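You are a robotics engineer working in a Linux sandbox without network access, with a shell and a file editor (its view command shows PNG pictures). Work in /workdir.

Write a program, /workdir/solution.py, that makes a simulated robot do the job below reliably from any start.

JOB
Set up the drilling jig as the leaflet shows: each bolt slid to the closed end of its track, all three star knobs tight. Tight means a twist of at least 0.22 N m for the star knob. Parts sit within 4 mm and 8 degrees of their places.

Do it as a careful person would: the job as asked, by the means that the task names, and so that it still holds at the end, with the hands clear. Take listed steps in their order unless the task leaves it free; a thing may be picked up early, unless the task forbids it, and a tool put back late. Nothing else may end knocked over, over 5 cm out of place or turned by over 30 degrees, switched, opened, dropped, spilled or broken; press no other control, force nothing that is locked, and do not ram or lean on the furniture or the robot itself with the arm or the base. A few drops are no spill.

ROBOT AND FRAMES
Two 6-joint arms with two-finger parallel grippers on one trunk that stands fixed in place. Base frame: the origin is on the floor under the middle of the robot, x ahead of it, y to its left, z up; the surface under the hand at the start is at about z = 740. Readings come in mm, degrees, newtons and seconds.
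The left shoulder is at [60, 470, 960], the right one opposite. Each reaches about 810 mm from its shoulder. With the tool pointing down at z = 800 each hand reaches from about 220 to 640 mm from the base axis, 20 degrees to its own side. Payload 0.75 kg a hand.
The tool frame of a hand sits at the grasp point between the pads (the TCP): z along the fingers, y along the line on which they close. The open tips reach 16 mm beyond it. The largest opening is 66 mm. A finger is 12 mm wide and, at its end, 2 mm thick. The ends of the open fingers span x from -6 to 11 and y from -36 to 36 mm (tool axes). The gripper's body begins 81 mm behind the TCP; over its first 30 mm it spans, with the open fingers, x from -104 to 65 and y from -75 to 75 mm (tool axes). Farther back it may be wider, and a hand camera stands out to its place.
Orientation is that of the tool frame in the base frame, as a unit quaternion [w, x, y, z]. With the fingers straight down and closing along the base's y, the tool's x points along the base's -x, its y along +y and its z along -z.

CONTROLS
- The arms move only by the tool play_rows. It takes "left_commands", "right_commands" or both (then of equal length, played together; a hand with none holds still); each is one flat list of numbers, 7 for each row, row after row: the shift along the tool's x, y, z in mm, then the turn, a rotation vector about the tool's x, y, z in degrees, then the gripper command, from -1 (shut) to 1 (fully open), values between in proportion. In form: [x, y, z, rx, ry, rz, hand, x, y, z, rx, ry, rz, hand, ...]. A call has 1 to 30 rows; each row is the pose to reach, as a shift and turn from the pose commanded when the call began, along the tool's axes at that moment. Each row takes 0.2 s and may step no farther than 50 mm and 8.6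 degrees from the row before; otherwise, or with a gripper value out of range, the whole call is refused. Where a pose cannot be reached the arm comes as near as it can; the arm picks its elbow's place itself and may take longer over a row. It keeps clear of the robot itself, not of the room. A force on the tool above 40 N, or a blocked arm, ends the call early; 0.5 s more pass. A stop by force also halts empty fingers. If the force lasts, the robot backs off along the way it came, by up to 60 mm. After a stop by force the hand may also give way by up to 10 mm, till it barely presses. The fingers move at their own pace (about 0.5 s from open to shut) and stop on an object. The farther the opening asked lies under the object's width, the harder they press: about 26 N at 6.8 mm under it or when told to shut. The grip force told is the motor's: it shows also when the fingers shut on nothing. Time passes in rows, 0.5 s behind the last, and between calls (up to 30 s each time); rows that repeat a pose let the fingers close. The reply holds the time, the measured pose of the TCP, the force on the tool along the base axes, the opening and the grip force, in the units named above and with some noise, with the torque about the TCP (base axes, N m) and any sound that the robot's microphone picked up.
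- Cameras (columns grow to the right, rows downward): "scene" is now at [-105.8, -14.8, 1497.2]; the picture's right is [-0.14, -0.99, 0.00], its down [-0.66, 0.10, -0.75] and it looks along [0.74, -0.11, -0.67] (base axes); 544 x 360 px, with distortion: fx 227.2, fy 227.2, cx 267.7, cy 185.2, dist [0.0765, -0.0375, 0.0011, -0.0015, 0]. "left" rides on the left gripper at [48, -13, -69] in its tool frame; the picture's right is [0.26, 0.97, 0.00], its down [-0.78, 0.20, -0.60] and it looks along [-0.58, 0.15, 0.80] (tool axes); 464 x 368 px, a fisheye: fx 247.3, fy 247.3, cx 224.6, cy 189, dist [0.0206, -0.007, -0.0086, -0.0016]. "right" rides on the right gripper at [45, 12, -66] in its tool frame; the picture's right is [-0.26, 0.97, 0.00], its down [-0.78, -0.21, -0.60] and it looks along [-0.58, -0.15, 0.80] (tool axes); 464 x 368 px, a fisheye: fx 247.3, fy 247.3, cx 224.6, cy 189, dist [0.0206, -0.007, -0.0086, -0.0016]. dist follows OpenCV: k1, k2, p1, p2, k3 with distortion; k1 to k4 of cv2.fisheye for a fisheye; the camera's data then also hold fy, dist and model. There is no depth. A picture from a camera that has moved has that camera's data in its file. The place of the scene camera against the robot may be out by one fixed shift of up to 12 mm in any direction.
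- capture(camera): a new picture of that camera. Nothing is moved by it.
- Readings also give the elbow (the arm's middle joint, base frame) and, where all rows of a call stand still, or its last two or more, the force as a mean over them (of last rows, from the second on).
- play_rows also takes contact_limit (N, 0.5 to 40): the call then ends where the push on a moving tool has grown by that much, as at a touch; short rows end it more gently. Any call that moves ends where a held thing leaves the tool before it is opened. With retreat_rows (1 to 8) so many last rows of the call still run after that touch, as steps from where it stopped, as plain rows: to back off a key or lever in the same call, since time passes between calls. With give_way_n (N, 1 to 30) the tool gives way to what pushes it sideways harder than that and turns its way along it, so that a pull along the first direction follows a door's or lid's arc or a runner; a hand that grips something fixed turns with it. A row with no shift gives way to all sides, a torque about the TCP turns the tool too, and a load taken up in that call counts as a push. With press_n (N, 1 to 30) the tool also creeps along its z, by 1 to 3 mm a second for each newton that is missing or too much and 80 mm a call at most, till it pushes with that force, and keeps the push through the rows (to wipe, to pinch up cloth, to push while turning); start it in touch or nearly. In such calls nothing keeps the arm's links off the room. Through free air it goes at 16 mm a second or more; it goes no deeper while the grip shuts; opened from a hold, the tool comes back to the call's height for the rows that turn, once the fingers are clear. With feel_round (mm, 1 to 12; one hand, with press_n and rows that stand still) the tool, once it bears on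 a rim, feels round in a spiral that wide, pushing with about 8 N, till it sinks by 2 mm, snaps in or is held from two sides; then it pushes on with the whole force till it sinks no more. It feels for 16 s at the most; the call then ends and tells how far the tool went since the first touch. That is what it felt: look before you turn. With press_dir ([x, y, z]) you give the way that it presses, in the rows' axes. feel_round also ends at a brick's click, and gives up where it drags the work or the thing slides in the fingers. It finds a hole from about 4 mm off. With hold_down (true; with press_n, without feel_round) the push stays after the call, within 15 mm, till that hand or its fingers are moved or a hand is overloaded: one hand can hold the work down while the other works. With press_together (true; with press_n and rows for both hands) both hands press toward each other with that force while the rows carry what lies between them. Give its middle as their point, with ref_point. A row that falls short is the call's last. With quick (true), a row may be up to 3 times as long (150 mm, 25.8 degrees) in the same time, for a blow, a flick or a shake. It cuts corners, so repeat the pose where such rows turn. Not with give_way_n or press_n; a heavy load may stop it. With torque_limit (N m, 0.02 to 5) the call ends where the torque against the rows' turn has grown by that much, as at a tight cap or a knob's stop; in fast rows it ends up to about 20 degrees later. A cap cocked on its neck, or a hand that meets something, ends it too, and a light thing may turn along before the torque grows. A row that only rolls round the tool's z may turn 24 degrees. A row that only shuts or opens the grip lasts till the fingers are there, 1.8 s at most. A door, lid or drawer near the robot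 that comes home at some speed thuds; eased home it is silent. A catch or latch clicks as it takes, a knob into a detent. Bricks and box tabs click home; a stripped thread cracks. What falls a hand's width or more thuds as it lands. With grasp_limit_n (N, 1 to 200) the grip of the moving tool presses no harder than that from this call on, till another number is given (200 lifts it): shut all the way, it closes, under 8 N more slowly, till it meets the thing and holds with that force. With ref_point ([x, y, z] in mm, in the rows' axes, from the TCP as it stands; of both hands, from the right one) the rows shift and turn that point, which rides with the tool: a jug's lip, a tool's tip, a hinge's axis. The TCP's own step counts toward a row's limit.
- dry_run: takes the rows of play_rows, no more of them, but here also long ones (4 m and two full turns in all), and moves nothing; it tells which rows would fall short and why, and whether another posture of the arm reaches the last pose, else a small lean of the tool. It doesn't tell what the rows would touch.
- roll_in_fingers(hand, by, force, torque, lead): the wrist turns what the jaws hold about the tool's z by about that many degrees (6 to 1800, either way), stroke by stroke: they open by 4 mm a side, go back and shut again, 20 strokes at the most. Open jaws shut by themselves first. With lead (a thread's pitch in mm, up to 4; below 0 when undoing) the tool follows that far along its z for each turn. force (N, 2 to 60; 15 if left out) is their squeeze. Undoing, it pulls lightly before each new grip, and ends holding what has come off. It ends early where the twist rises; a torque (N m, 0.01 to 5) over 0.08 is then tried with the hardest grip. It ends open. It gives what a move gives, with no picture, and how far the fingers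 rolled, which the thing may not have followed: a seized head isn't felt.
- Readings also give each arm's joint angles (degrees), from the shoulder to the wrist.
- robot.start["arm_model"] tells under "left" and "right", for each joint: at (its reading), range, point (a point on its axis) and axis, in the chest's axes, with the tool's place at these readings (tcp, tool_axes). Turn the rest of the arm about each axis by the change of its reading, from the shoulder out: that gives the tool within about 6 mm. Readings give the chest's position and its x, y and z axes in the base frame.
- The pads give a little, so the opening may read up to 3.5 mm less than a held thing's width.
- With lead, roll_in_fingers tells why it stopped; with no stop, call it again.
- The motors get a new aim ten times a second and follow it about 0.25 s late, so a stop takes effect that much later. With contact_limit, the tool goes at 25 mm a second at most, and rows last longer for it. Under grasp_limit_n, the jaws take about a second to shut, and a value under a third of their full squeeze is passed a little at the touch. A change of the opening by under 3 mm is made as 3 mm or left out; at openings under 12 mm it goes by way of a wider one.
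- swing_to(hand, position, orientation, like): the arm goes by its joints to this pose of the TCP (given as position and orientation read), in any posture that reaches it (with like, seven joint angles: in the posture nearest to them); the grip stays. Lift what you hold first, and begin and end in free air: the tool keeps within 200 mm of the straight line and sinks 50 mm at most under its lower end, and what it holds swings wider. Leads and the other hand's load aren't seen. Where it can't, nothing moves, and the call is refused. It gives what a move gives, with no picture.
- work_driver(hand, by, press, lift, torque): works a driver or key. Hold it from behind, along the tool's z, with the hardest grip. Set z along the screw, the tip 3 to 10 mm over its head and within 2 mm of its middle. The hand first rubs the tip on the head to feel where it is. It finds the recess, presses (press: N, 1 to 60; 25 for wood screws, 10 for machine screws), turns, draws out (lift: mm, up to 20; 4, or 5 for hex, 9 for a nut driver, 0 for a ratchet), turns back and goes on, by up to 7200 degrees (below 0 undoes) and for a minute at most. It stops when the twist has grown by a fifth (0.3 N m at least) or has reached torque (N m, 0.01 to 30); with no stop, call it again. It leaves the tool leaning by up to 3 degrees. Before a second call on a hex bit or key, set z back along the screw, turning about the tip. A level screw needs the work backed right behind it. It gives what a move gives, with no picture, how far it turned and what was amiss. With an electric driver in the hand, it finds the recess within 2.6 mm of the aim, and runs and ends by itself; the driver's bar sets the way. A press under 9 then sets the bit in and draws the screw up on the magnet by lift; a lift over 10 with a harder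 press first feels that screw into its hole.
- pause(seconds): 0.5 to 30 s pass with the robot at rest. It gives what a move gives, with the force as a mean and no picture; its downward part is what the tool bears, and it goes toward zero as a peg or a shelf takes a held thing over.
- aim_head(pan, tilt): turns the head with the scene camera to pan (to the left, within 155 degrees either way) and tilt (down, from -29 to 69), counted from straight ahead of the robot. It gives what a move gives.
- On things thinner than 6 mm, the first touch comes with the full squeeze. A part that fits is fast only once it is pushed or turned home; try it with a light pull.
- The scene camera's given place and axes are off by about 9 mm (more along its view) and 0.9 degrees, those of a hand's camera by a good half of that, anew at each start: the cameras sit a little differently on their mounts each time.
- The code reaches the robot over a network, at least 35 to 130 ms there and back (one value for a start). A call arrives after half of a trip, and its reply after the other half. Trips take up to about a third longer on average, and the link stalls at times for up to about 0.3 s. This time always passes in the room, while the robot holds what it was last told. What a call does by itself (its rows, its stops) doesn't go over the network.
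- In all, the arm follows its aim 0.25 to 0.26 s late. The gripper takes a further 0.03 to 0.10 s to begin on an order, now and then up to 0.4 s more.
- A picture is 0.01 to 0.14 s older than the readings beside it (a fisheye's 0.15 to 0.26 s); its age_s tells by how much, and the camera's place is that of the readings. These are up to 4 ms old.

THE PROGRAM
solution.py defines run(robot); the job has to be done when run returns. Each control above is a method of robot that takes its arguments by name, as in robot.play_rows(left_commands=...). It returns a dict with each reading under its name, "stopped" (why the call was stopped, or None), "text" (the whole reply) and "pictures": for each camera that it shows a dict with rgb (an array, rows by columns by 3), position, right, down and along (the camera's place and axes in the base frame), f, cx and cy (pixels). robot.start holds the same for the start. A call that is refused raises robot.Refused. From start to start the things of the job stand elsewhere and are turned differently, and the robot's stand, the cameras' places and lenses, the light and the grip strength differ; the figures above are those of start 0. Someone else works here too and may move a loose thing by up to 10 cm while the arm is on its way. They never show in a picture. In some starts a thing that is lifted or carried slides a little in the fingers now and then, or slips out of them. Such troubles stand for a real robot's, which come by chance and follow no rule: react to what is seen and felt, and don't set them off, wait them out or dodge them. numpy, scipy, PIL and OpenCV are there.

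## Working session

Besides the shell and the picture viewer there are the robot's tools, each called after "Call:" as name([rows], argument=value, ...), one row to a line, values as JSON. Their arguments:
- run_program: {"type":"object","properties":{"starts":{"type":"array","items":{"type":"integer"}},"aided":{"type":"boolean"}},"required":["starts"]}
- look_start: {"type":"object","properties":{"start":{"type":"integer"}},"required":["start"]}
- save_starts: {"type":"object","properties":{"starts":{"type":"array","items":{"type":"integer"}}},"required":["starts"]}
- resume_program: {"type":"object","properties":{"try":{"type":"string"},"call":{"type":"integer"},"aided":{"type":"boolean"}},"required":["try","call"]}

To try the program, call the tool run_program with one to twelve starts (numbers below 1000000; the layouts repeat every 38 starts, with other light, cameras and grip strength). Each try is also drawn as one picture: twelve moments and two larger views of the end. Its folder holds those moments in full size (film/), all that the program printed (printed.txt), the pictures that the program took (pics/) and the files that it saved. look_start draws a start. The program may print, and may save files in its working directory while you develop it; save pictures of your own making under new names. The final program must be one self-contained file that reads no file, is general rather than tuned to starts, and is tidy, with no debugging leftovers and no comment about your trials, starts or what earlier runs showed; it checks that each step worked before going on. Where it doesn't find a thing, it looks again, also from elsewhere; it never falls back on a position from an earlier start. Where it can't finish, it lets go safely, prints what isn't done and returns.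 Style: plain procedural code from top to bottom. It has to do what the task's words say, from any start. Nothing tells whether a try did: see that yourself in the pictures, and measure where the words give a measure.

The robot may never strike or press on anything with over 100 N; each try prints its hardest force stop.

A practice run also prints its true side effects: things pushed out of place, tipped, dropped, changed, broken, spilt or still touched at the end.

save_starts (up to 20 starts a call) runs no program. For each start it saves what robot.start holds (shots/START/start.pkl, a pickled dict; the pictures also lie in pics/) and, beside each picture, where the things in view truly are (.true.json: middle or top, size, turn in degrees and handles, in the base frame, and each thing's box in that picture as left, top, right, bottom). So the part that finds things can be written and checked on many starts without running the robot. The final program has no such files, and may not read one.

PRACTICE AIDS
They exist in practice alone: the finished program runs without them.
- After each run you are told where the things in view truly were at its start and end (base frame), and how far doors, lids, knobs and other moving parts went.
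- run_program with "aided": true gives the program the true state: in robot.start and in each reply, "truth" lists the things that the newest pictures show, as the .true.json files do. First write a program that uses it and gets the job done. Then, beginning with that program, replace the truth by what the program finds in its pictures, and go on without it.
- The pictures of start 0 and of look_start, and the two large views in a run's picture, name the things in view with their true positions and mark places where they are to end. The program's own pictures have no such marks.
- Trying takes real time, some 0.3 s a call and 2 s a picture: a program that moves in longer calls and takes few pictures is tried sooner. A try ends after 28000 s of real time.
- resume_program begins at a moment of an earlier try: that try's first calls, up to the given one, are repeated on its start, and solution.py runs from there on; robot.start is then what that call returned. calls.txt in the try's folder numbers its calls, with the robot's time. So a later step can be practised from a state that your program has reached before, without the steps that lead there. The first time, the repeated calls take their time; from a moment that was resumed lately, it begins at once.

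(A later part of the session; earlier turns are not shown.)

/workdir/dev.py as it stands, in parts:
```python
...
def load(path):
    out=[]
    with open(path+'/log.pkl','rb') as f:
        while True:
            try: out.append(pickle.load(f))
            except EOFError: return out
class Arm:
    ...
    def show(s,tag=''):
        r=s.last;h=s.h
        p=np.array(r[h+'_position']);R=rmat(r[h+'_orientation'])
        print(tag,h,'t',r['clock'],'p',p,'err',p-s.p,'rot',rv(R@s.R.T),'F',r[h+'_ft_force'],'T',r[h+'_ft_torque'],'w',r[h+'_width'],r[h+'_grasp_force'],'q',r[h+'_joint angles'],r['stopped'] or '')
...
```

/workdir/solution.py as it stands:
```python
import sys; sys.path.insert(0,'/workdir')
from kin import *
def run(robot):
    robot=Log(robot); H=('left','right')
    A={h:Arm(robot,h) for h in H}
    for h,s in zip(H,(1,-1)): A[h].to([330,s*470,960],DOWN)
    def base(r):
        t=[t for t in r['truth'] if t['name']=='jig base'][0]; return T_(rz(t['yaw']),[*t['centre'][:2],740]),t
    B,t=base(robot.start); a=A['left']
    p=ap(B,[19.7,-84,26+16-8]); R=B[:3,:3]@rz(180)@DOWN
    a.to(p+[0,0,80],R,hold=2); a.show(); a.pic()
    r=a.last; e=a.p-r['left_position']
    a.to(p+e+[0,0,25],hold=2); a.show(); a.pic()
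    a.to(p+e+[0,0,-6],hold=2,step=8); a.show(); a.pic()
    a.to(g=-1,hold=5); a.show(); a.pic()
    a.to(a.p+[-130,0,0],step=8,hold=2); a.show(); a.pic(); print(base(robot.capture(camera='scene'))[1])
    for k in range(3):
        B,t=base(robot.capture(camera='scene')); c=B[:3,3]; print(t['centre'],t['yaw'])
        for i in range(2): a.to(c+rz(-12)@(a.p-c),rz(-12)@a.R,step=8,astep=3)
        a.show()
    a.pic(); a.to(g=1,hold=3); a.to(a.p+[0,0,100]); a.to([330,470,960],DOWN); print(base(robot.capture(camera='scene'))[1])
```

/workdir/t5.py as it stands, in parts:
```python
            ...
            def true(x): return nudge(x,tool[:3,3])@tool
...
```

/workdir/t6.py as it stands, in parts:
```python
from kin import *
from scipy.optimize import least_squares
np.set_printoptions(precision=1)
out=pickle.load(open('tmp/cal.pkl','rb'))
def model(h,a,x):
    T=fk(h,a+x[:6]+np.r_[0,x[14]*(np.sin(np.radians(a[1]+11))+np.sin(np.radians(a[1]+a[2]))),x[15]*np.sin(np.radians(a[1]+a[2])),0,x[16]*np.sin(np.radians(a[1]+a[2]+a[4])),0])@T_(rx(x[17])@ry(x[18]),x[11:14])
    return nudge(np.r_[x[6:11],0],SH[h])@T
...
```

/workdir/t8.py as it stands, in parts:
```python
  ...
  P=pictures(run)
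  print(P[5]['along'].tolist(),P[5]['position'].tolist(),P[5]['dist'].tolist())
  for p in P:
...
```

```bash
mkdir -p /workdir/src; cd /workdir/src; cat > a_geometry.py <<'E'
"""Set up the drilling jig: insert, two bolts, fence, two knobs, third bolt, stop, third knob.

Lengths are in mm and angles in degrees. A pose is a 4 x 4 matrix in the room's frame.
"""
import cv2
import numpy as np
from numpy.linalg import inv, norm
from scipy.spatial.transform import Rotation

TABLE = 740.0
SIDES = {'left': 1, 'right': -1}
UP = np.array([0.0, 0.0, 1.0])
DOWN = np.diag([-1.0, 1.0, -1.0, 1.0])


class Trouble(Exception):
    """A step did not go as planned."""


# ---------------------------------------------------------------- poses

def shift(x=0.0, y=0.0, z=0.0):
    pose = np.eye(4)
    pose[:3, 3] = x, y, z
    return pose


def turn(axis, degrees):
    i, j = {'x': (1, 2), 'y': (2, 0), 'z': (0, 1)}[axis]
    pose = np.eye(4)
    pose[i, i] = pose[j, j] = np.cos(np.radians(degrees))
    pose[j, i] = np.sin(np.radians(degrees))
    pose[i, j] = -pose[j, i]
    return pose


def nudge(step):
    """The pose given by a shift and a rotation vector."""
    pose = shift(*step[:3])
    pose[:3, :3] = cv2.Rodrigues(np.radians(np.asarray(step[3:], float)))[0]
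    return pose


def gap(start, end):
    """Shift and rotation vector from one pose to another, along the first one's axes."""
    step = inv(start) @ end
    return np.r_[step[:3, 3], Rotation.from_matrix(step[:3, :3]).as_rotvec(degrees=True)]


def between(start, end, count):
    """Evenly spaced poses along the straight way, without the first."""
    step = gap(start, end)
    return [start @ nudge(step * k / count) for k in range(1, count + 1)]


def apply(pose, points):
    return np.asarray(points, float) @ np.swapaxes(pose[..., :3, :3], -1, -2) + pose[..., None, :3, 3]


def spot(pose, x=0.0, y=0.0, z=0.0):
    return pose[..., :3, :] @ np.array([x, y, z, 1.0])


def unit(vectors):
    return vectors / (norm(vectors, axis=-1, keepdims=True) + 1e-9)


def heading(pose):
    return np.degrees(np.arctan2(pose[..., 1, 0], pose[..., 0, 0]))


def tilt(pose):
    return np.degrees(np.arccos(np.clip(pose[..., 2, 2], -1, 1)))


def wrap(angle, period=360.0):
    return (angle + period / 2) % period - period / 2


def flat(x, y, yaw, z=TABLE):
    return shift(x, y, z) @ turn('z', yaw)


def lattice(*axes):
    return np.stack(np.meshgrid(*axes, indexing='ij'), -1).reshape(-1, len(axes)).astype(float)


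def span(half, step):
    return np.arange(-half, half + step / 2, step)


# ---------------------------------------------------------------- arm kinematics

ELBOW_OFFSET, UPPER_ARM, FOREARM, HAND = 60.0, 300.0, 300.0, 199.75
JOINT_LOW = np.array([-120, -60, 25, -150, 14, -168])
JOINT_HIGH = np.array([120, 68, 150, 150, 116, 168])


def shoulder(side):
    return np.array([60.0, 470.0 * SIDES[side], 960.0])


def forward(side, q):
    """The tool's pose at six joint angles."""
    return (shift(*shoulder(side)) @ turn('z', q[0]) @ turn('y', q[1]) @ shift(ELBOW_OFFSET, 0, UPPER_ARM)
            @ turn('y', q[2]) @ shift(z=FOREARM) @ turn('z', q[3]) @ turn('y', q[4]) @ turn('z', q[5])
            @ shift(z=HAND))


def inverse(side, poses):
    """The joint angles for one tool pose or a stack of them; out of reach the elbow comes out straight."""
    x, y, z = np.moveaxis(spot(poses, z=-HAND) - shoulder(side), -1, 0)
    upper, out = np.hypot(ELBOW_OFFSET, UPPER_ARM), np.hypot(x, y)
    far, slope, swing = np.hypot(out, z), np.arctan2(out, z), np.arctan2(y, x)
    lift = slope - np.arccos(np.clip((upper ** 2 + far ** 2 - FOREARM ** 2) / (2 * upper * far), -1, 1))
    lift -= np.arctan2(ELBOW_OFFSET, UPPER_ARM)
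    pitch = slope + np.arccos(np.clip((FOREARM ** 2 + far ** 2 - upper ** 2) / (2 * FOREARM * far), -1, 1))
    cs, ss, cp, sp = np.cos(swing), np.sin(swing), np.cos(pitch), np.sin(pitch)
    axes = np.array([[cs * cp, ss * cp, -sp], [-ss, cs, 0 * cs], [cs * sp, ss * sp, cp]])
    wrist = np.einsum('ik...,...kj->ij...', axes, poses[..., :3, :3])
    return np.degrees(np.stack([swing, lift, pitch - lift, np.arctan2(wrist[1, 2], wrist[0, 2]),
                                np.arccos(np.clip(wrist[2, 2], -1, 1)), np.arctan2(wrist[2, 1], -wrist[2, 0])], -1))


def true_pose(side, errors, q):
    """The tool's pose once six joint offsets and a shift of the shoulder are allowed for."""
    return shift(*errors[6:]) @ forward(side, q + errors[:6])


def joints_for(arm, poses):
    return inverse(arm['side'], shift(*-arm['errors'][6:]) @ poses) - arm['errors'][:6]


def strain(arm, poses):
    """How awkward tool poses are for an arm: 0 is easy, infinite is out of reach."""
    q = joints_for(arm, poses)
    margin = np.minimum(q - JOINT_LOW, JOINT_HIGH - q)
    cost = (np.maximum(1 - margin / [10, 6, 20, 70, 20, 40], 0) ** 2).sum(-1)
    return np.where((margin > 0).all(-1), cost, np.inf)


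E
cat > b_models.py <<'E'
# ---------------------------------------------------------------- shapes
# A shape is a set of points on edges. Each has the edge's direction, the side on which the colour
# named by its tint lies, and the normals of the two faces that meet there (zero for a plain line).
# Convex solids tell what is hidden and where there is no room.

BRIGHT, DARK, ANY = (1, 0, 0), (-1, 0, 0), (0, 0, 0)
WOOD, YELLOW, RED = (0.5, 1.2, 0), (0.15, 1.5, 0), (0, 0, 1.2)


def line(start, end, inward, tint, count, faces=((0, 0, 0), (0, 0, 0))):
    start, end = np.array(start, float), np.array(end, float)
    return [np.r_[start + (end - start) * (k + 0.5) / count, (end - start) / count, inward, tint, np.ravel(faces)]
            for k in range(count)]


def circle(radius, count=24, x=0.0, y=0.0):
    angles = np.arange(count) * 2 * np.pi / count
    return np.c_[x + radius * np.cos(angles), y + radius * np.sin(angles)]


def rectangle(x0, x1, y0, y1):
    return np.array([[x0, y0], [x1, y0], [x1, y1], [x0, y1]], float)


def outward(outline):
    sides = np.roll(outline, -1, 0) - outline
    return unit(np.c_[sides[:, 1], -sides[:, 0], np.zeros(len(outline))])


def ring(outline, z, tint):
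    """A painted outline, counter-clockwise, with the tint inside."""
    return [row for a, b, normal in zip(outline, np.roll(outline, -1, 0), outward(outline))
            for row in line([*a, z], [*b, z], -normal, tint, int(np.ceil(norm(b - a) / 3)))]


def prism(outline, z0, z1, tint, spacing, rims=(-1, 1)):
    """The edges of a counter-clockwise outline drawn out along z; rims names the ends that show."""
    rows, normals = [], outward(outline)
    for k, (a, b) in enumerate(zip(outline, np.roll(outline, -1, 0))):
        for end in rims:
            z, faces = z1 if end > 0 else z0, np.array([normals[k], end * UP])
            rows += line([*a, z], [*b, z], -faces.sum(0), tint, int(np.ceil(norm(b - a) / spacing)), faces)
        faces = normals[[k - 1, k]]
        rows += line([*a, z0], [*a, z1], -faces.sum(0), tint, int(np.ceil((z1 - z0) / spacing)), faces)
    return rows


def solid(outline, z0, z1):
    """A convex prism as planes; a point is inside where all of plane . (x, y, z, 1) are negative."""
    normals = outward(outline)
    return np.vstack([np.c_[normals, -(normals[:, :2] * outline).sum(1)], [0, 0, -1, z0], [0, 0, 1, -z1]])


def block(x0, x1, y0, y1, z0, z1):
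    return solid(rectangle(x0, x1, y0, y1), z0, z1)


def shape(rows, solids=(), creases=0.0, frame=np.eye(4)):
    rows = np.array(rows).reshape(-1, 6, 3)
    turned = rows @ frame[:3, :3].T
    return {'at': turned[:, 0] + frame[:3, 3], 'along': turned[:, 1], 'inward': unit(turned[:, 2]),
            'tint': rows[:, 3], 'faces': turned[:, 4:], 'solids': [s @ inv(frame) for s in solids],
            'creases': creases}


BASE_TOP, TRACK_X, TRACK_END, TRACK_DEPTH = 26.0, 100.0, 78.0, 8.0
POCKET, POCKET_HALF, POCKET_DEPTH = (19.7, -42.3), 25.4, 10.3
FENCE_TOP, FLANGE_TOP, FENCE_TRACK, FENCE_END, FENCE_HOLE = 32.0, 18.0, -25.2, -50.0, 20.6


def base_shape():
    """The plywood base: x along its length, y toward the closed ends of the tracks."""
    (px, py), half, notch, gate, top = POCKET, POCKET_HALF, 44.8, 13.9, BASE_TOP
    rows = line([-150, 100, top], [150, 100, top], [0, -1, 0], BRIGHT, 75)
    for a, b in ((-150, -112), (-88, 88), (112, 150)):
        rows += line([a, -100, top], [b, -100, top], [0, 1, 0], BRIGHT, (b - a) // 4)
    for s in (-1, 1):
        rows += line([s * 150, -100, top], [s * 150, 100, top], [-s, 0, 0], BRIGHT, 50)
        rows += line([s * TRACK_X - 4.3, TRACK_END, top], [s * TRACK_X + 4.3, TRACK_END, top], [0, 1, 0], BRIGHT, 4)
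        rows += line([px - half, py + s * half, top], [px + half, py + s * half, top], [0, s, 0], BRIGHT, 16)
        rows += line([px + s * notch, py - gate, top], [px + s * notch, py + gate, top], [s, 0, 0], BRIGHT, 10)
        for k in (-1, 1):
            x = k * TRACK_X
            rows += line([x + s * 9.5, -98, top], [x + s * 9.5, TRACK_END, top], [s, 0, 0], YELLOW, 45)
            rows += line([x + s * 4.3, -90, top], [x + s * 4.3, TRACK_END, top], [s, 0, 0], ANY, 30)
            corner = [px + s * half, py + k * gate, top]
            rows += line(corner, [px + s * half, py + k * half, top], [s, 0, 0], BRIGHT, 4)
            rows += line(corner, [px + s * notch, py + k * gate, top], [0, k, 0], BRIGHT, 6)
    return shape(rows)


def fence_shape():
    """The fence: x toward the open end of its track, y toward the flange."""
    front, wall, back, top, low = -40.5, -10.0, 40.5, FENCE_TOP, FLANGE_TOP
    rows = line([-150, front, top], [150, front, top], [0, 1, 0], BRIGHT, 75)
    rows += line([-150, wall, top], [150, wall, top], [0, -1, 0], BRIGHT, 75)
    rows += line([-150, wall, low], [150, wall, low], [0, 1, 0], BRIGHT, 75)
    rows += line([-150, back, low], [150, back, low], [0, -1, 0], BRIGHT, 75)
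    rows += line([-150, front, top], [-150, wall, top], [1, 0, 0], BRIGHT, 10)
    rows += line([FENCE_END, FENCE_TRACK - 4.3, top], [FENCE_END, FENCE_TRACK + 4.3, top], [-1, 0, 0], BRIGHT, 4)
    for s in (-1, 1):
        rows += line([s * 150, wall, low], [s * 150, back, low], [-s, 0, 0], BRIGHT, 15)
        rows += line([150, FENCE_TRACK + s * 9.5, top], [150, FENCE_TRACK + s * 15.2, top], [-1, 0, 0], BRIGHT, 3)
        rows += line([FENCE_END, FENCE_TRACK + s * 9.5, top], [148, FENCE_TRACK + s * 9.5, top], [0, s, 0], WOOD, 50)
        rows += line([FENCE_END, FENCE_TRACK + s * 4.3, top], [140, FENCE_TRACK + s * 4.3, top], [0, s, 0], ANY, 30)
        rows += ring(circle(4.7, 16, s * TRACK_X, FENCE_HOLE), low, DARK)
    return shape(rows, [block(-150, 150, front, wall, 0, top), block(-150, 150, wall - 1, back, 0, low)])


def finger_shape(width, frame):
    """The outline of the two fingers near their tips, in the given frame."""
    rows = []
    for s in (-1, 1):
        y = s * width / 2
        rows += line([-1, y + s * 0.13, 14.7], [-24.6, y + s * 6.65, -50.7], [1, 0, 0], DARK, 30)
        rows += line([0.5, y, 16], [8.5, y, 16], [0, 0, -1], DARK, 8)
        rows += line([9.7, y + s * 1.57, 15], [15.8, y + s * 15.2, -15.7], [-1, 0, -1], DARK, 20)
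    return shape(rows, frame=frame)


E
cat > c_vision.py <<'E'
# ---------------------------------------------------------------- pictures and fitting

CHANNELS = np.array([[1 / 3, 1 / 3, 1 / 3], [0.5, 0.5, -1], [1, -1, 0]], np.float32)


def given_place(picture):
    """The camera's pose as the robot reports it."""
    pose = shift(*picture['position'])
    u, _, v = np.linalg.svd(np.array([picture['right'], picture['down'], picture['along']]).T)
    pose[:3, :3] = u @ v
    return pose


def project(view, points):
    """Pixels of points given in the camera's frame."""
    x, y, z = np.moveaxis(points, -1, 0)
    k = [float(c) for c in view['dist']]
    if view['model'] == 'fisheye':
        r = np.sqrt(x * x + y * y) + 1e-6
        angle = np.minimum(np.arctan2(r, z), 1.35)
        a2 = angle * angle
        scale = angle * (1 + a2 * (k[0] + a2 * (k[1] + a2 * (k[2] + a2 * k[3])))) / r
        u, v = x * scale, y * scale
    else:
        a, b = x / z, y / z
        r2 = np.minimum(a * a + b * b, 3)
        scale = 1 + r2 * (k[0] + r2 * (k[1] + r2 * k[4]))
        u = a * scale + 2 * k[2] * a * b + k[3] * (r2 + 2 * a * a)
        v = b * scale + k[2] * (r2 + 2 * b * b) + 2 * k[3] * a * b
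    return np.stack([view['f'] * u + view['cx'], view['fy'] * v + view['cy']], -1)


def pixels(view, points):
    return project(view, apply(inv(view['eye']), points))


def sample(image, uv):
    return cv2.remap(image, np.ascontiguousarray(uv, np.float32), None, cv2.INTER_LINEAR)


def develop(picture, eye):
    """A view: the picture with its camera's pose, its brightness, yellow and red, and their slopes."""
    view = {key: picture[key] for key in ('rgb', 'f', 'fy', 'cx', 'cy', 'dist', 'model')}
    image = cv2.GaussianBlur(picture['rgb'].astype(np.float32), (0, 0), 0.7)
    level = 8 * (cv2.GaussianBlur(image, (0, 0), 3) + 25)
    view['slopes'] = [cv2.Sobel(image, cv2.CV_32F, a, 1 - a) / level @ CHANNELS.T for a in (1, 0)]
    view['tone'] = np.log(image + 25) @ CHANNELS.T
    view['eye'] = eye
    view['free'] = np.zeros(image.shape[:2], np.float32)
    view['free'][2:-2, 2:-2] = 1
    if view['model'] == 'fisheye':
        v, u = np.indices(image.shape[:2])
        view['free'][np.hypot(u - view['cx'], v - view['cy']) > 248] = 0
    return view


def mask_fingers(view, mount, width):
    outline = np.array([[-45, 12, -100], [-26, 6, -50], [-2, -0.6, 16.8], [10.5, -0.6, 16.8], [17, 14, -15],
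                        [24, 45, -42], [40, 130, -70], [-45, 130, -100]], float)
    dense = np.concatenate([np.linspace(a, b, 12) for a, b in zip(outline, np.roll(outline, -1, 0))])
    for s in (-1, 1):
        uv = project(view, apply(inv(mount), (dense + [0, width / 2, 0]) * [1, s, 1]))
        cv2.fillPoly(view['free'], [np.round(uv).astype(np.int32)], 0)


def blocked(points, rays, length, solids):
    """Whether the rays from the points run through one of the solids within that length."""
    hit = np.zeros(len(points), bool)
    for planes in solids:
        rate = rays @ planes[:, :3].T
        reach = -(points @ planes[:, :3].T + planes[:, 3] + 0.25) / np.where(np.abs(rate) < 1e-9, 1e-9, rate)
        enter = np.where(rate <= -1e-9, reach, 0).max(1)
        hit |= np.maximum(enter, 0) < np.minimum(np.where(rate > -1e-9, reach, 1e9).min(1), length)
    return hit


def showing(view, model, pose, screens=()):
    """The edge points of a shape that a camera can see: place, direction across, tint and length."""
    eye = spot(inv(pose) @ view['eye'])
    facing = np.einsum('mfk,mk->mf', model['faces'], eye - model['at'])
    crease = (facing > 0).all(1)
    sharp = (model['faces'][:, 0] * model['faces'][:, 1]).sum(1) < 0.5
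    keep = np.nonzero(~(facing < 0).all(1) & (~crease | sharp))[0]
    at, crease, plain = model['at'][keep], crease[keep], ~model['faces'][keep].any((1, 2))
    far = norm(eye - at, axis=1)
    rays = (eye - at) / far[:, None]
    crease |= ~plain & blocked(at, -rays, 1e3, model['solids'])
    across = np.cross(model['along'][keep], rays)
    length = norm(across, axis=1) * view['f'] / far
    across = unit(across) * np.where((across * model['inward'][keep]).sum(1) < 0, -1, 1)[:, None]
    weight = np.minimum(length / 4, 1.5) * np.where(crease, model['creases'], 1)
    seen = (weight > 0) & ~blocked(at, rays, far, model['solids'] + [planes @ pose for planes in screens])
    return at[seen], across[seen], (model['tint'][keep] * ~crease[:, None])[seen], weight[seen]


def trace(view, uv, normals, tints, reach):
    """For each point, how far along its normal the likeliest edge lies, and how clear that edge is."""
    steps = span(np.ceil(2 * reach) / 2 + 0.5, 0.5)
    probes = uv[:, None] + steps[:, None] * normals[:, None]
    du, dv = (sample(slope, probes) for slope in view['slopes'])
    nu, nv = normals[:, 0, None, None], normals[:, 1, None, None]
    over, along, signed = du * nu + dv * nv, dv * nu - du * nv, tints.any(1)[:, None]
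    rise = np.where(signed, (over * tints[:, None]).sum(2), norm(over, axis=2))
    skew = np.where(signed, np.abs((along * tints[:, None]).sum(2)), norm(along, axis=2))
    strength = np.maximum(rise - 1.2 * skew, 0) * (sample(view['free'], probes) > 0.5)
    peak = (rise[:, 1:-1] >= rise[:, :-2]) & (rise[:, 1:-1] > rise[:, 2:])
    merit = peak * (strength / (strength + 0.06))[:, 1:-1] * np.exp(-(steps[1:-1] / reach) ** 2)
    row, k = np.arange(len(uv)), merit.argmax(1) + 1
    a, b, c = rise[row, k - 1], rise[row, k], rise[row, k + 1]
    offset = steps[k] + 0.5 * np.clip(0.5 * (a - c) / np.minimum(a - 2 * b + c, -1e-9), -0.5, 0.5)
    found = (strength[row, k] * (merit.max(1) > 0)) ** 2
    return offset, found / (found + 0.025 ** 2)


def refine(views, model, pose, spread, reaches=(8, 5, 3, 2, 2), expected=None, screens=()):
    """Fit a shape to the edges in some views.

    The pose is believed to lie within spread (mm and degrees along its own axes) of the expected one.
    The result holds the pose, the share of the edges that was found there, and the fit's information.
    """
    expected = pose if expected is None else expected
    prior = np.diag(1 / np.square(spread)) if np.ndim(spread) == 1 else spread
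    for reach in reaches:
        rows = [np.zeros((0, 9))]
        for view in views:
            at, across, tints, weight = showing(view, model, pose, screens)
            camera = inv(view['eye']) @ pose
            uv = project(view, apply(camera, at))
            free = sample(view['free'], uv[None])[0] > 0.9 if len(at) else []
            if not np.any(free):
                continue
            at, across, tints, weight, uv = at[free], across[free], tints[free], weight[free], uv[free]
            rates = np.stack([project(view, apply(camera, at + 0.05 * e)) - uv for e in np.eye(3)], 1) / 0.05
            sight = unit(at - spot(inv(camera)))
            tangent = unit(np.einsum('mk,mku->mu', np.cross(across, sight), rates))
            normals = tangent[:, ::-1] * [1, -1]
            pull = np.einsum('mku,mu->mk', rates, normals)
            sign = np.sign((pull * across).sum(1))[:, None]
            offset, clear = trace(view, uv, normals * sign, tints, reach)
            rows.append(np.c_[pull * sign, np.radians(np.cross(at, pull * sign)), offset, clear, weight])
        rows = np.concatenate(rows)
        slope, (offset, clear, weight) = rows[:, :6], rows[:, 6:].T
        step, home = np.zeros(6), gap(pose, expected)
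        for scale in np.geomspace(reach / 2, max(0.35, reach / 8), 6):
            trust = weight * clear / (1 + ((slope @ step - offset) / scale) ** 2) / max(scale, 0.5) ** 2 / 8
            information = slope.T @ (slope * trust[:, None])
            step = np.linalg.solve(information + prior, slope.T @ (trust * offset) + prior @ home)
        pose = pose @ nudge(step)
    found = (weight * clear * np.exp(-(slope @ step - offset) ** 2)).sum()
    return {'pose': pose, 'match': found / (weight.sum() + 2), 'found': found, 'information': information}


def sweep(views, model, poses, shifts, width, count, screens=()):
    """Score each pose at each shift by the contrast across its edges; return the best few that differ."""
    scores = np.zeros((len(poses), len(shifts)))
    for score, pose in zip(scores, poses):
        seen = np.zeros(len(shifts))
        total = 0.0
        for view in views:
            at, across, tints, weight = showing(view, model, pose, screens)
            if not len(at):
                continue
            chosen = np.searchsorted(np.cumsum(weight), (np.arange(48) + 0.5) / 48 * weight.sum())
            at, across, tints = at[chosen], across[chosen], tints[chosen].astype(np.float32)
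            camera = inv(view['eye'])
            probes = apply(camera @ pose, np.r_[at + width * across, at - width * across]).astype(np.float32)
            uv = project(view, probes + (shifts @ camera[:3, :3].T).astype(np.float32)[:, None])
            tone, free = sample(view['tone'], uv), sample(view['free'], uv)
            step, free = tone[:, :48] - tone[:, 48:], free[:, :48] * free[:, 48:]
            rise = np.where(tints.any(1), np.einsum('smk,mk->sm', step, tints),
                            np.sqrt(np.einsum('smk,smk->sm', step, step)) - 0.04)
            score += (free * rise / (np.abs(rise) + 0.12)).sum(1)
            seen += free.sum(1)
            total += 48
        score /= np.maximum(seen, 0.5 * total + 1)
    best, origins = [], np.array([pose[:3, 3] for pose in poses])[:, None] + shifts
    turns = np.array([pose[:3, :3].ravel() for pose in poses])
    for _ in range(count):
        p, s = np.unravel_index(scores.argmax(), scores.shape)
        best.append((scores[p, s], shift(*shifts[s]) @ poses[p]))
        alike = norm(turns - turns[p], axis=1) < 0.6
        scores[alike[:, None] & (norm(origins - origins[p, s], axis=2) < 3 * width)] = -1
    return best


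def search(views, model, poses, shifts, width, spread, count=4, reaches=(10, 6, 4, 3, 2, 2), screens=()):
    """The best fit of a shape that starts from one of many coarse guesses."""
    fits = [refine(views, model, pose, spread, reaches, screens=screens)
            for _, pose in sweep(views, model, poses, shifts, width, count, screens)]
    return max(fits, key=lambda fit: fit['match'])


E
cat > d_motion.py <<'E'
# ---------------------------------------------------------------- moving an arm

FRICTION = np.array([0.27, 0.65, 0.45, 0.12, 0.1, 0.2])
FULL_WIDTH = 66.0


def read_pose(reply, side):
    w, x, y, z = reply[side + '_orientation']
    pose = shift(*reply[side + '_position'])
    pose[:3, :3] = Rotation.from_quat([x, y, z, w]).as_matrix()
    return pose


def new_arm(robot, side):
    pose = read_pose(robot.start, side)
    q = inverse(side, pose)
    return {'robot': robot, 'side': side, 'errors': np.zeros(9), 'command': pose, 'q': q, 'aim': q,
            'way': np.zeros(6), 'sag': np.zeros(6), 'friction': FRICTION.copy(), 'opening': FULL_WIDTH,
            'width': robot.start[side + '_width'], 'reply': robot.start, 'load': None, 'mount': None,
            'given_mount': inv(pose) @ given_place(robot.start['pictures'][side])}


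def tool(arm):
    return true_pose(arm['side'], arm['errors'], arm['q'])


def note(arm, reply):
    arm['reply'], arm['width'] = reply, reply[arm['side'] + '_width']
    arm['q'] = inverse(arm['side'], read_pose(reply, arm['side']))


def resume(arm):
    """After the robot has moved the arm by itself, take the command to be where the arm now is."""
    arm['aim'], arm['way'] = arm['q'], np.zeros(6)
    arm['command'] = forward(arm['side'], arm['q'] + arm['sag'])


def drive(arm, path, free=True, pace=(45.0, 8.0), rest=0, **options):
    """Play a path of joint angles, leading each joint by what its sag and friction will hold back.

    In free air the lag that remains at the end corrects the estimates of both.
    """
    side, before, old_way = arm['side'], arm['q'], arm['way']
    poses = [arm['command']]
    for q in path:
        arm['way'] = np.where(np.abs(q - arm['aim']) > 0.01, np.sign(q - arm['aim']), arm['way'])
        arm['aim'] = q
        pose = forward(side, q + arm['sag'] + arm['way'] * arm['friction'])
        step = gap(poses[-1], pose)
        poses += between(poses[-1], pose, 1 + int(max(norm(step[:3]) / pace[0], norm(step[3:]) / pace[1])))
    poses = poses[1:] + poses[-1:] * rest
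    for first in range(0, len(poses), 30):
        rows = [[*gap(arm['command'], pose), 2 * arm['opening'] / FULL_WIDTH - 1] for pose in poses[first:first + 30]]
        reply = arm['robot'].play_rows(**{side + '_commands': [float(v) for v in np.ravel(rows)]}, **options)
        arm['command'] = poses[first:first + 30][-1]
        note(arm, reply)
        if reply['stopped']:
            resume(arm)
            raise Trouble(f"the {side} arm was stopped ({reply['stopped']})")
    if free:
        moved, late = arm['q'] - before, arm['aim'] - arm['q']
        late = np.clip(late, -2, 2) * ((moved * arm['way'] > 0.05) | (late * arm['way'] < 0))
        stuck = (arm['aim'] - arm['q']) * (late == 0)
        reversed_nearby = (arm['way'] * old_way < 0) & (norm(moved[:3]) < 4)
        share = np.where(reversed_nearby, 0.5, 0) * np.clip(late + stuck, -0.5, 0.5)
        arm['friction'] = np.clip(arm['friction'] + share * arm['way'], 0.5 * FRICTION, 1.7 * FRICTION)
        arm['sag'] = arm['sag'] + late + np.clip(stuck, -0.5, 0.5) - share
        arm['aim'] = arm['q']


def glide(arm, goal, step=15.0, start=None, **options):
    """Move the tool along a straight line."""
    start = true_pose(arm['side'], arm['errors'], arm['aim']) if start is None else start
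    way = gap(start, goal)
    path = between(start, goal, 1 + int(max(norm(way[:3]) / step, norm(way[3:]) / 6)))
    drive(arm, joints_for(arm, np.array(path)), **options)


def settle(arm, goal, point=(0, 0, 0), within=0.4, tries=6):
    """Bring a point that rides with the tool to where the goal pose has it."""
    for _ in range(tries):
        now = tool(arm)
        miss, askew = spot(goal, *point) - spot(now, *point), norm(gap(now, goal)[3:])
        if norm(miss) < within and askew < 0.3 + within:
            break
        q = joints_for(arm, goal)
        drive(arm, [np.where(np.abs(q - arm['q']) > [0.02, 0.03, 0.05, 0.25, 0.2, 0.25], q, arm['q'])])
    return norm(spot(goal, *point) - spot(tool(arm), *point))


def reachable(arm, pose):
    """The pose, drawn in toward the shoulder if the wrist could not get that far."""
    wrist = spot(pose, z=-HAND) - shoulder(arm['side']) - arm['errors'][6:]
    excess = norm(wrist[:2]) - np.sqrt(598.0 ** 2 - wrist[2] ** 2)
    return shift(*-max(excess, 0) * unit(wrist[:2])) @ pose


def travel(arm, goal, height, **options):
    """Go up to a height, over to the goal by the joints, and down to it."""
    start = tool(arm)
    ends = [reachable(arm, shift(z=max(height - pose[2, 3], 0)) @ pose) for pose in (start, goal)]
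    first, last = joints_for(arm, np.array(ends))
    path = between(start, ends[0], 1 + int(norm(spot(ends[0]) - spot(start)) / 20))
    count = 2 + int(max(np.abs(last - first).max() / 7, norm(spot(ends[1]) - spot(ends[0])) / 35))
    for share in np.arange(1, count + 1) / count:
        pose = true_pose(arm['side'], arm['errors'], first + share * (last - first))
        level = ends[0][2, 3] + share * (ends[1][2, 3] - ends[0][2, 3])
        path.append(reachable(arm, shift(z=max(level - pose[2, 3], 0)) @ pose))
    path += between(ends[1], goal, 1 + int(norm(spot(ends[1]) - spot(goal)) / 20))
    path = joints_for(arm, np.array(path))
    path[:, 3:] = np.clip(path[:, 3:], JOINT_LOW[3:] - 4, JOINT_HIGH[3:] + 4)
    drive(arm, path, **options)


def set_fingers(arm, opening, **options):
    arm['opening'] = float(np.clip(opening, 0, FULL_WIDTH))
    row = [0.0] * 6 + [2 * arm['opening'] / FULL_WIDTH - 1]
    note(arm, arm['robot'].play_rows(**{arm['side'] + '_commands': row * 2}, **options))


def park(arm):
    travel(arm, shift(330, 470 * SIDES[arm['side']], 960) @ DOWN, 920)


def snap(arm):
    """A view from the hand's camera."""
    side = arm['side']
    picture = arm['robot'].capture(camera=side)['pictures'][side]
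    arm['q'] = inverse(side, given_place(picture) @ inv(arm['given_mount']))
    view = develop(picture, None if arm['mount'] is None else tool(arm) @ arm['mount'])
    view['q'], view['tool'] = arm['q'], tool(arm)
    if arm['mount'] is not None:
        mask_fingers(view, arm['mount'], arm['width'])
    return view


E
```

```text
(no output)
```

```bash
cd /workdir/src; python - <<'E'
s=open('d_motion.py').read()
a=s.index("        moved, late = arm['q'] - before"); b=s.index("        arm['aim'] = arm['q']\n\n\ndef glide")
s=s[:a]+"""        late = np.clip(arm['aim'] - arm['q'], -2, 2)
        turned_back = (arm['way'] * old_way < 0) & (norm((arm['q'] - before)[:3]) < 4)
        share = 0.35 * turned_back * np.clip(late, -0.5, 0.5)
        arm['friction'] = np.clip(arm['friction'] + share * arm['way'], 0.5 * FRICTION, 1.7 * FRICTION)
        arm['sag'] = arm['sag'] + late - share
"""+s[b:]
open('d_motion.py','w').write(s)
s=open('a_geometry.py').read()
s=s.replace("from scipy.spatial.transform","from scipy.optimize import least_squares\nfrom scipy.spatial.transform")
open('a_geometry.py','w').write(s)
E
cat > e_calibration.py <<'E'
# ---------------------------------------------------------------- calibration

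BASE, FENCE = base_shape(), fence_shape()
ATTITUDES = np.array([turn('z', toward) @ turn('y', -lean) @ turn('z', roll - toward) @ DOWN
                      for lean in (0, 15, 30, 45) for toward in range(0, 360 if lean else 1, 30)
                      for roll in range(0, 360, 15)])


def find_mount(arm):
    """Find where the hand's camera sits from the outline of the fingers in its picture."""
    s = SIDES[arm['side']]
    usual = shift(48, -12.5 * s, -68.5)
    u, _, v = np.linalg.svd([[0.256 * s, -0.7765, -0.5765], [0.967, 0.2065 * s, 0.152 * s], [0, -0.596, 0.803]])
    usual[:3, :3] = u @ v
    view = dict(snap(arm), eye=np.eye(4))
    model = finger_shape(arm['width'], inv(usual))
    fit = max((refine([view], model, shift(z=z), [3, 3, 7, 0.3, 0.3, 0.3], (30, 20, 15, 10, 6, 4, 3, 3), np.eye(4))
               for z in span(18, 6)), key=lambda fit: fit['match'])
    arm['mount'] = usual @ inv(fit['pose'])
    return fit['match']


def viewpoints(arm, point, distance, floor):
    """Tool poses above a floor that show the point between the finger tips, with their strain."""
    camera = spot(arm['mount'])
    seen = camera + distance * unit(np.array([12, 0, 16]) - camera)
    poses = ATTITUDES.copy()
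    poses[:, :3, 3] = point - spot(ATTITUDES, *seen)
    cost = strain(arm, poses)
    lowest = apply(poses, gripper_points(FULL_WIDTH))[..., 2].min(1)
    good = np.isfinite(cost) & (lowest > floor)
    return poses[good], cost[good]


def gripper_points(width):
    """Points on the outside of the fingers, the camera and the gripper's body."""
    finger = [(x, y, z) for z, xs, ys in ((16, (-1.5, 9), (0, 2.5)), (8, (-4, 11), (0.5, 6)), (0, (-7, 12.5), (1.5, 10)),
                                          (-16, (-12, 16), (3, 17)), (-35, (-19, 21), (5, 36)))
              for x in xs for y in ys]
    fingers = [(x, s * (y + width / 2), z) for x, y, z in finger for s in (-1, 1)]
    return np.r_[fingers, lattice([35, 62], [-32, 0, 32], [-60]), lattice([-104, -50, 10, 65], [-75, -25, 25, 75], [-81])]


def look_over(cell):
    picture = cell['robot'].capture(camera='scene')['pictures']['scene']
    return develop(picture, given_place(picture))


def base_in_scene(view):
    poses = [flat(490, 40, yaw) for yaw in range(0, 360, 6)]
    return search([view], BASE, poses, lattice(span(176, 8), span(240, 8), [0]), 6, [20, 20, 3, 0.5, 0.5, 8], 6, (4, 3, 2, 1.5))


def solve_errors(cell):
    """Joint offsets and shoulder shifts of both arms that best explain all sightings of the base."""
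    places = np.array(cell['base_places'])
    sides = list(SIDES)

    def residuals(x):
        errors, now = x[:18].reshape(2, 9), x[18:].reshape(-1, 3)
        misses = [weight @ gap(true_pose(side, errors[sides.index(side)], q) @ seen, flat(*now[k]))
                  for side, q, seen, weight, k in cell['sightings']]
        return np.r_[np.ravel(misses), (errors / np.repeat([2.5, 8], [6, 3])).ravel(), ((now - places) / [15, 15, 3]).ravel()]

    start = np.r_[np.ravel([cell[side]['errors'] for side in sides]), places.ravel()]
    x = least_squares(residuals, start, loss='soft_l1', f_scale=2, max_nfev=30).x
    for side, errors in zip(sides, x[:18].reshape(2, 9)):
        cell[side]['errors'] = errors
    cell['base'] = flat(*x[-3:])


def sight_base(cell, arm, rough):
    """Look at the base and let the sighting correct the arm's model."""
    view = snap(arm)
    if rough:
        poses = [cell['base'] @ turn('z', flip + yaw) for flip in (0, 180) for yaw in span(9, 3)]
        fit = search([view], BASE, poses, lattice(span(50, 5), span(50, 5), span(24, 12)), 4,
                     [20, 20, 20, 5, 5, 5], 10, (20, 14, 10, 6, 4, 3, 2, 2))
    else:
        poses = [cell['base'] @ turn('z', yaw) for yaw in span(4, 2)]
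        fit = search([view], BASE, poses, lattice(span(21, 3), span(21, 3), span(12, 6)), 3,
                     [10, 10, 10, 3, 3, 3], 5, (14, 10, 6, 4, 3, 2, 2))
    if fit['match'] < 0.55:
        return False
    if gap(cell['base'], fit['pose'])[5] ** 2 > 90 ** 2:
        cell['base_places'][-1][2] += 180
    doubt = inv(fit['information'] + 1e-3 * np.eye(6)) + np.diag(np.repeat([0.6, 0.2], 3) ** 2)
    cell['sightings'].append((arm['side'], view['q'], inv(view['tool']) @ fit['pose'],
                              np.linalg.cholesky(inv(doubt)).T, len(cell['base_places']) - 1))
    solve_errors(cell)
    return True


def calibrate(cell, arm, count):
    """Sight the base from postures that differ as much as they can."""
    used = [q for side, q, *_ in cell['sightings'] if side == arm['side']]
    tried = list(used)
    for _ in range(count + 3):
        options = [viewpoints(arm, spot(cell['base'], z=BASE_TOP), distance, TABLE + 80) for distance in (175, 240)]
        poses, cost = (np.concatenate(column) for column in zip(*options))
        cost += 0.03 * np.maximum(apply(poses, gripper_points(FULL_WIDTH))[..., 0].max(1) - cell['base'][0, 3] - 60, 0)
        q = joints_for(arm, poses)
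        if used:
            cost -= np.min([norm((q - old) / [20, 25, 30, 50, 30, 90], axis=1) for old in tried], 0)
        else:
            cost += np.abs(q[:, [3, 5]]).sum(1) / 60 + sum(norm(q - old, axis=1) < 25 for old in tried)
        travel(arm, poses[cost.argmin()], TABLE + 130, rest=1)
        tried.append(arm['q'])
        if sight_base(cell, arm, len(used) < 2):
            used.append(arm['q'])
            count -= 1
            if not count:
                return
    raise Trouble('the base was not recognised')


def begin(robot):
    cell = {'robot': robot, 'sightings': [], 'base_places': []}
    for side in SIDES:
        cell[side] = new_arm(robot, side)
        park(cell[side])
        find_mount(cell[side])
    robot.aim_head(pan=0, tilt=52)
    cell['scene'] = look_over(cell)
    cell['base'] = base_in_scene(cell['scene'])['pose']
    cell['base_places'].append([*cell['base'][:2, 3], heading(cell['base'])])
    for side in SIDES:
        calibrate(cell, cell[side], 6)
        park(cell[side])
    return cell


E
cd ..; cat > devtail.py <<'E'


# ================= development hooks
import pickle, os, sys, time, json
np.set_printoptions(precision=1, suppress=True, linewidth=200)
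DEV = {'n': 0, 'views': None, 'truth': {}, 'log': None, 't0': time.process_time()}
def say(*a):
    with open('notes.txt', 'a') as f: print('[%d]' % DEV['n'], *a, file=f)
class Logged:
    def __init__(s, robot):
        s.r = robot; s.start = robot.start; s.Refused = robot.Refused
        DEV['log'] = open('log.pkl', 'wb'); DEV['views'] = open('views.pkl', 'wb'); DEV['last'] = robot.start
        DEV['truth'] = robot.start.get('truth')
    def __getattr__(s, name):
        def call(**k):
            DEV['n'] += 1
            r = getattr(s.r, name)(**k)
            if r.get('truth') is not None and name == 'capture': DEV['truth'] = r['truth']
            pickle.dump((DEV['n'], name, k, {a: b for a, b in r.items() if a != 'pictures'}), DEV['log']); DEV['log'].flush()
            return r
        return call
def keep_view(view, **more):
    v = {k: x for k, x in view.items() if k not in ('slopes', 'tone', 'free')}
    view['n'] = DEV['n']; v.update(more, n=DEV['n'], truth=DEV['truth'], tag=DEV.get('tag'))
    pickle.dump(v, DEV['views']); DEV['views'].flush()
    return view
_snap, _look_over = snap, look_over
def snap(arm): return keep_view(_snap(arm), side=arm['side'], mount=arm['mount'], width=arm['width'], errors=arm['errors'])
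def look_over(cell): return keep_view(_look_over(cell), side='scene')
def strip(x):
    if isinstance(x, dict): return {k: strip(v) for k, v in x.items() if k not in ('robot', 'scene', 'pictures', 'slopes', 'tone', 'free', 'rgb')}
    return x
def checkpoint(cell, name):
    pickle.dump((DEV['n'], strip(cell)), open('ck_%s.pkl' % name, 'wb')); say('checkpoint', name)
def restore(robot, path):
    DEV['n'], cell = pickle.load(open('/workdir/runs/' + path, 'rb')); cell['robot'] = robot
    for side in SIDES: cell[side]['robot'] = robot
    return cell
E
cat > build.py <<'E'
import sys,glob
s=''.join(open(f).read() for f in sorted(glob.glob('/workdir/src/[a-y]_*.py')))
open('/workdir/lib.py','w').write(s)
if len(sys.argv)>1:
    if sys.argv[1]=='final': s+=open('/workdir/src/z_run.py').read()
    else: s+=open('/workdir/devtail.py').read()+'\n'+open(sys.argv[1]).read()
    open('/workdir/solution.py','w').write(s)
E
cat > off.py <<'E'
from lib import *
import pickle,sys,time,glob,json
np.set_printoptions(precision=1,suppress=True,linewidth=200)
def records(path):
    out=[]
    with open(path,'rb') as f:
        while True:
            try: out.append(pickle.load(f))
            except Exception: return out
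def views(run): return records('/workdir/runs/%s/views.pkl'%run)
def ready(v):
    w=dict(v); w.update(develop(v,v['eye']))
    if v.get('mount') is not None: mask_fingers(w,v['mount'],v['width'])
    return w
def save(n,im): cv2.imwrite(n,np.ascontiguousarray(im[...,::-1]))
def draw(v,mts=(),scale=1.,around=None,half=60,mask=False):
    im=v['rgb'].copy()
    if mask: im[v['free']<.5]=im[v['free']<.5]//2+np.uint8([0,0,100])
    im=cv2.resize(im,None,fx=scale,fy=scale,interpolation=cv2.INTER_CUBIC)
    for m,T in mts:
        at=showing(v,m,T)[0]
        for u in pixels(v,apply(T,at)) if len(at) else []:
            x,y=np.round((u+.5)*scale-.5).astype(int)
            if 0<=x<im.shape[1]-1 and 0<=y<im.shape[0]-1: im[y:y+1+(scale>2),x:x+1+(scale>2)]=(0,255,0) if scale>1.2 else (255,0,255)
    if around is not None:
        u=(pixels(v,np.array([around],float))[0]*scale).astype(int); h=int(half*scale)
        im=cv2.getRectSubPix(im,(2*h,2*h),(float(u[0]),float(u[1])))
    im=np.ascontiguousarray(im[::-1,::-1] if v['model']=='fisheye' else im)
    cv2.putText(im,str(v.get('n','')),(2,12),0,.45,(0,255,0))
    return im
def tile(ims,cols):
    h=max(i.shape[0] for i in ims); w=max(i.shape[1] for i in ims)
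    W=np.zeros((h*((len(ims)+cols-1)//cols),w*cols,3),np.uint8)
    for k,i in enumerate(ims): W[k//cols*h:k//cols*h+i.shape[0],k%cols*w:k%cols*w+i.shape[1]]=i
    return W
def rectify(v,o,eu,ev,ur,vr,res,step=0):
    U,V=np.meshgrid(np.arange(ur[0],ur[1],res),np.arange(vr[1],vr[0],-res))
    uv=pixels(v,np.array(o)+U[...,None]*np.array(eu)+V[...,None]*np.array(ev)).astype(np.float32)
    im=cv2.remap(v['rgb'],uv,None,cv2.INTER_CUBIC); g=im.copy()
    if step:
        for u in np.arange(np.ceil(ur[0]/step)*step,ur[1],step):
            x=int(round((u-ur[0])/res)); cv2.line(g,(x,0),(x,im.shape[0]),(0,0,255),1); cv2.putText(im,'%g'%u,(x+2,10),0,.35,(0,255,0))
        for w in np.arange(np.ceil(vr[0]/step)*step,vr[1],step):
            y=int(round((vr[1]-w)/res)); cv2.line(g,(0,y),(im.shape[1],y),(0,0,255),1); cv2.putText(im,'%g'%w,(0,y-2),0,.35,(0,255,0))
    return cv2.addWeighted(g,.25,im,.75,0)
def truth(s):
    seen={}
    for c in ('scene','left','right'):
        for t in json.load(open(f'/workdir/shots/{s%38}/pics/000_{c}.true.json'))['things']: seen[(t['name'],tuple(t['centre']))]=t
    return list(seen.values())
E
cat > x1.py <<'E'
def run(robot):
    robot=Logged(robot)
    global refine
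    _sb=sight_base
    def sb(cell,arm,rough):
        t=time.process_time(); ok=_sb(cell,arm,rough); say(arm['side'],ok,'q',arm['q'],'err',arm['errors'],'base',cell['base'][:2,3],'%.1f'%heading(cell['base']),'sag',arm['sag'],'cpu %.1f'%(time.process_time()-t)); return ok
    globals()['sight_base']=sb
    cell=begin(robot); checkpoint(cell,'cal')
    T=DEV['truth']; T0=robot.start['truth']
    for side,names in (('left',('track bolt','star knob')),('right',('fence stop','backing insert'))):
        arm=cell[side]
        for name in names:
            ts=[t for t in T0 if t['name']==name]
            if not ts: continue
            t=min(ts,key=lambda t:norm(np.array(t['centre'])-shoulder(side))); DEV['tag']=t
            poses,cost=viewpoints(arm,np.array(t['centre']),125,TABLE+53); dirs=unit(spot(poses@arm['mount'])-t['centre']); used=[]
            for k in range(4):
                c=cost*.15-(np.min([norm(dirs-u,axis=1) for u in used],0) if used else dirs[:,2])
                i=c.argmin(); used.append(dirs[i]); travel(arm,poses[i],TABLE+110); miss=[]
                for j in range(4): miss.append(settle(arm,poses[i],within=.05,tries=1))
                say('settle',np.array(miss),np.round(arm['friction']*10,1)); snap(arm)
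        park(arm)
E
python build.py x1.py; python - <<'E'
from off import *
import pickle
for s in (0,1,2,3):
    st=pickle.load(open(f'shots/{s}/start.pkl','rb')); p=st['pictures']['scene']; v=develop(p,given_place(p)); t=time.time(); f=base_in_scene(v)
    print(s,f['match'],f['pose'][:3,3],heading(f['pose']),time.time()-t,[ (t['centre'],t['yaw']) for t in truth(s) if t['name']=='jig base'])
q=np.array([10,30,70,20,50,-40.]); print(inverse('left',forward('left',q)), inverse('left',np.array([forward('left',q)]*2)))
E
```

```text
0 0.6334738635745983 [536.9   0.5 741.2] 87.65177940953606 0.735825777053833 [([531.0, -34.0, 753.0], 87.0)]
1 0.7464814919498379 [553.7  76.2 739.7] -89.41711150133973 0.700063943862915 [([555.0, 80.0, 753.0], -90.0)]
2 0.5901054192568209 [538.2  20.2 741.5] 36.22465223817928 0.7074751853942871 [([548.0, -3.0, 753.0], 35.0)]
3 0.6875674231290657 [395.4 103.1 737.6] 84.08898387475318 0.7725412845611572 [([418.0, 74.0, 753.0], 83.0)]
[ 10.  30.  70.  20.  50. -40.] [[ 10.  30.  70.  20.  50. -40.]
 [ 10.  30.  70.  20.  50. -40.]]
```

```bash
cd /workdir; sed -i 's/lattice(span(50, 5), span(50, 5), span(24, 12)), 4,/lattice(span(84, 6), span(84, 6), span(30, 15)), 5,/; s/(now - places) \/ \[15, 15, 3\]/(now - places) \/ [25, 25, 3]/' src/e_calibration.py; python build.py x1.py
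```

```text
(no output)
```

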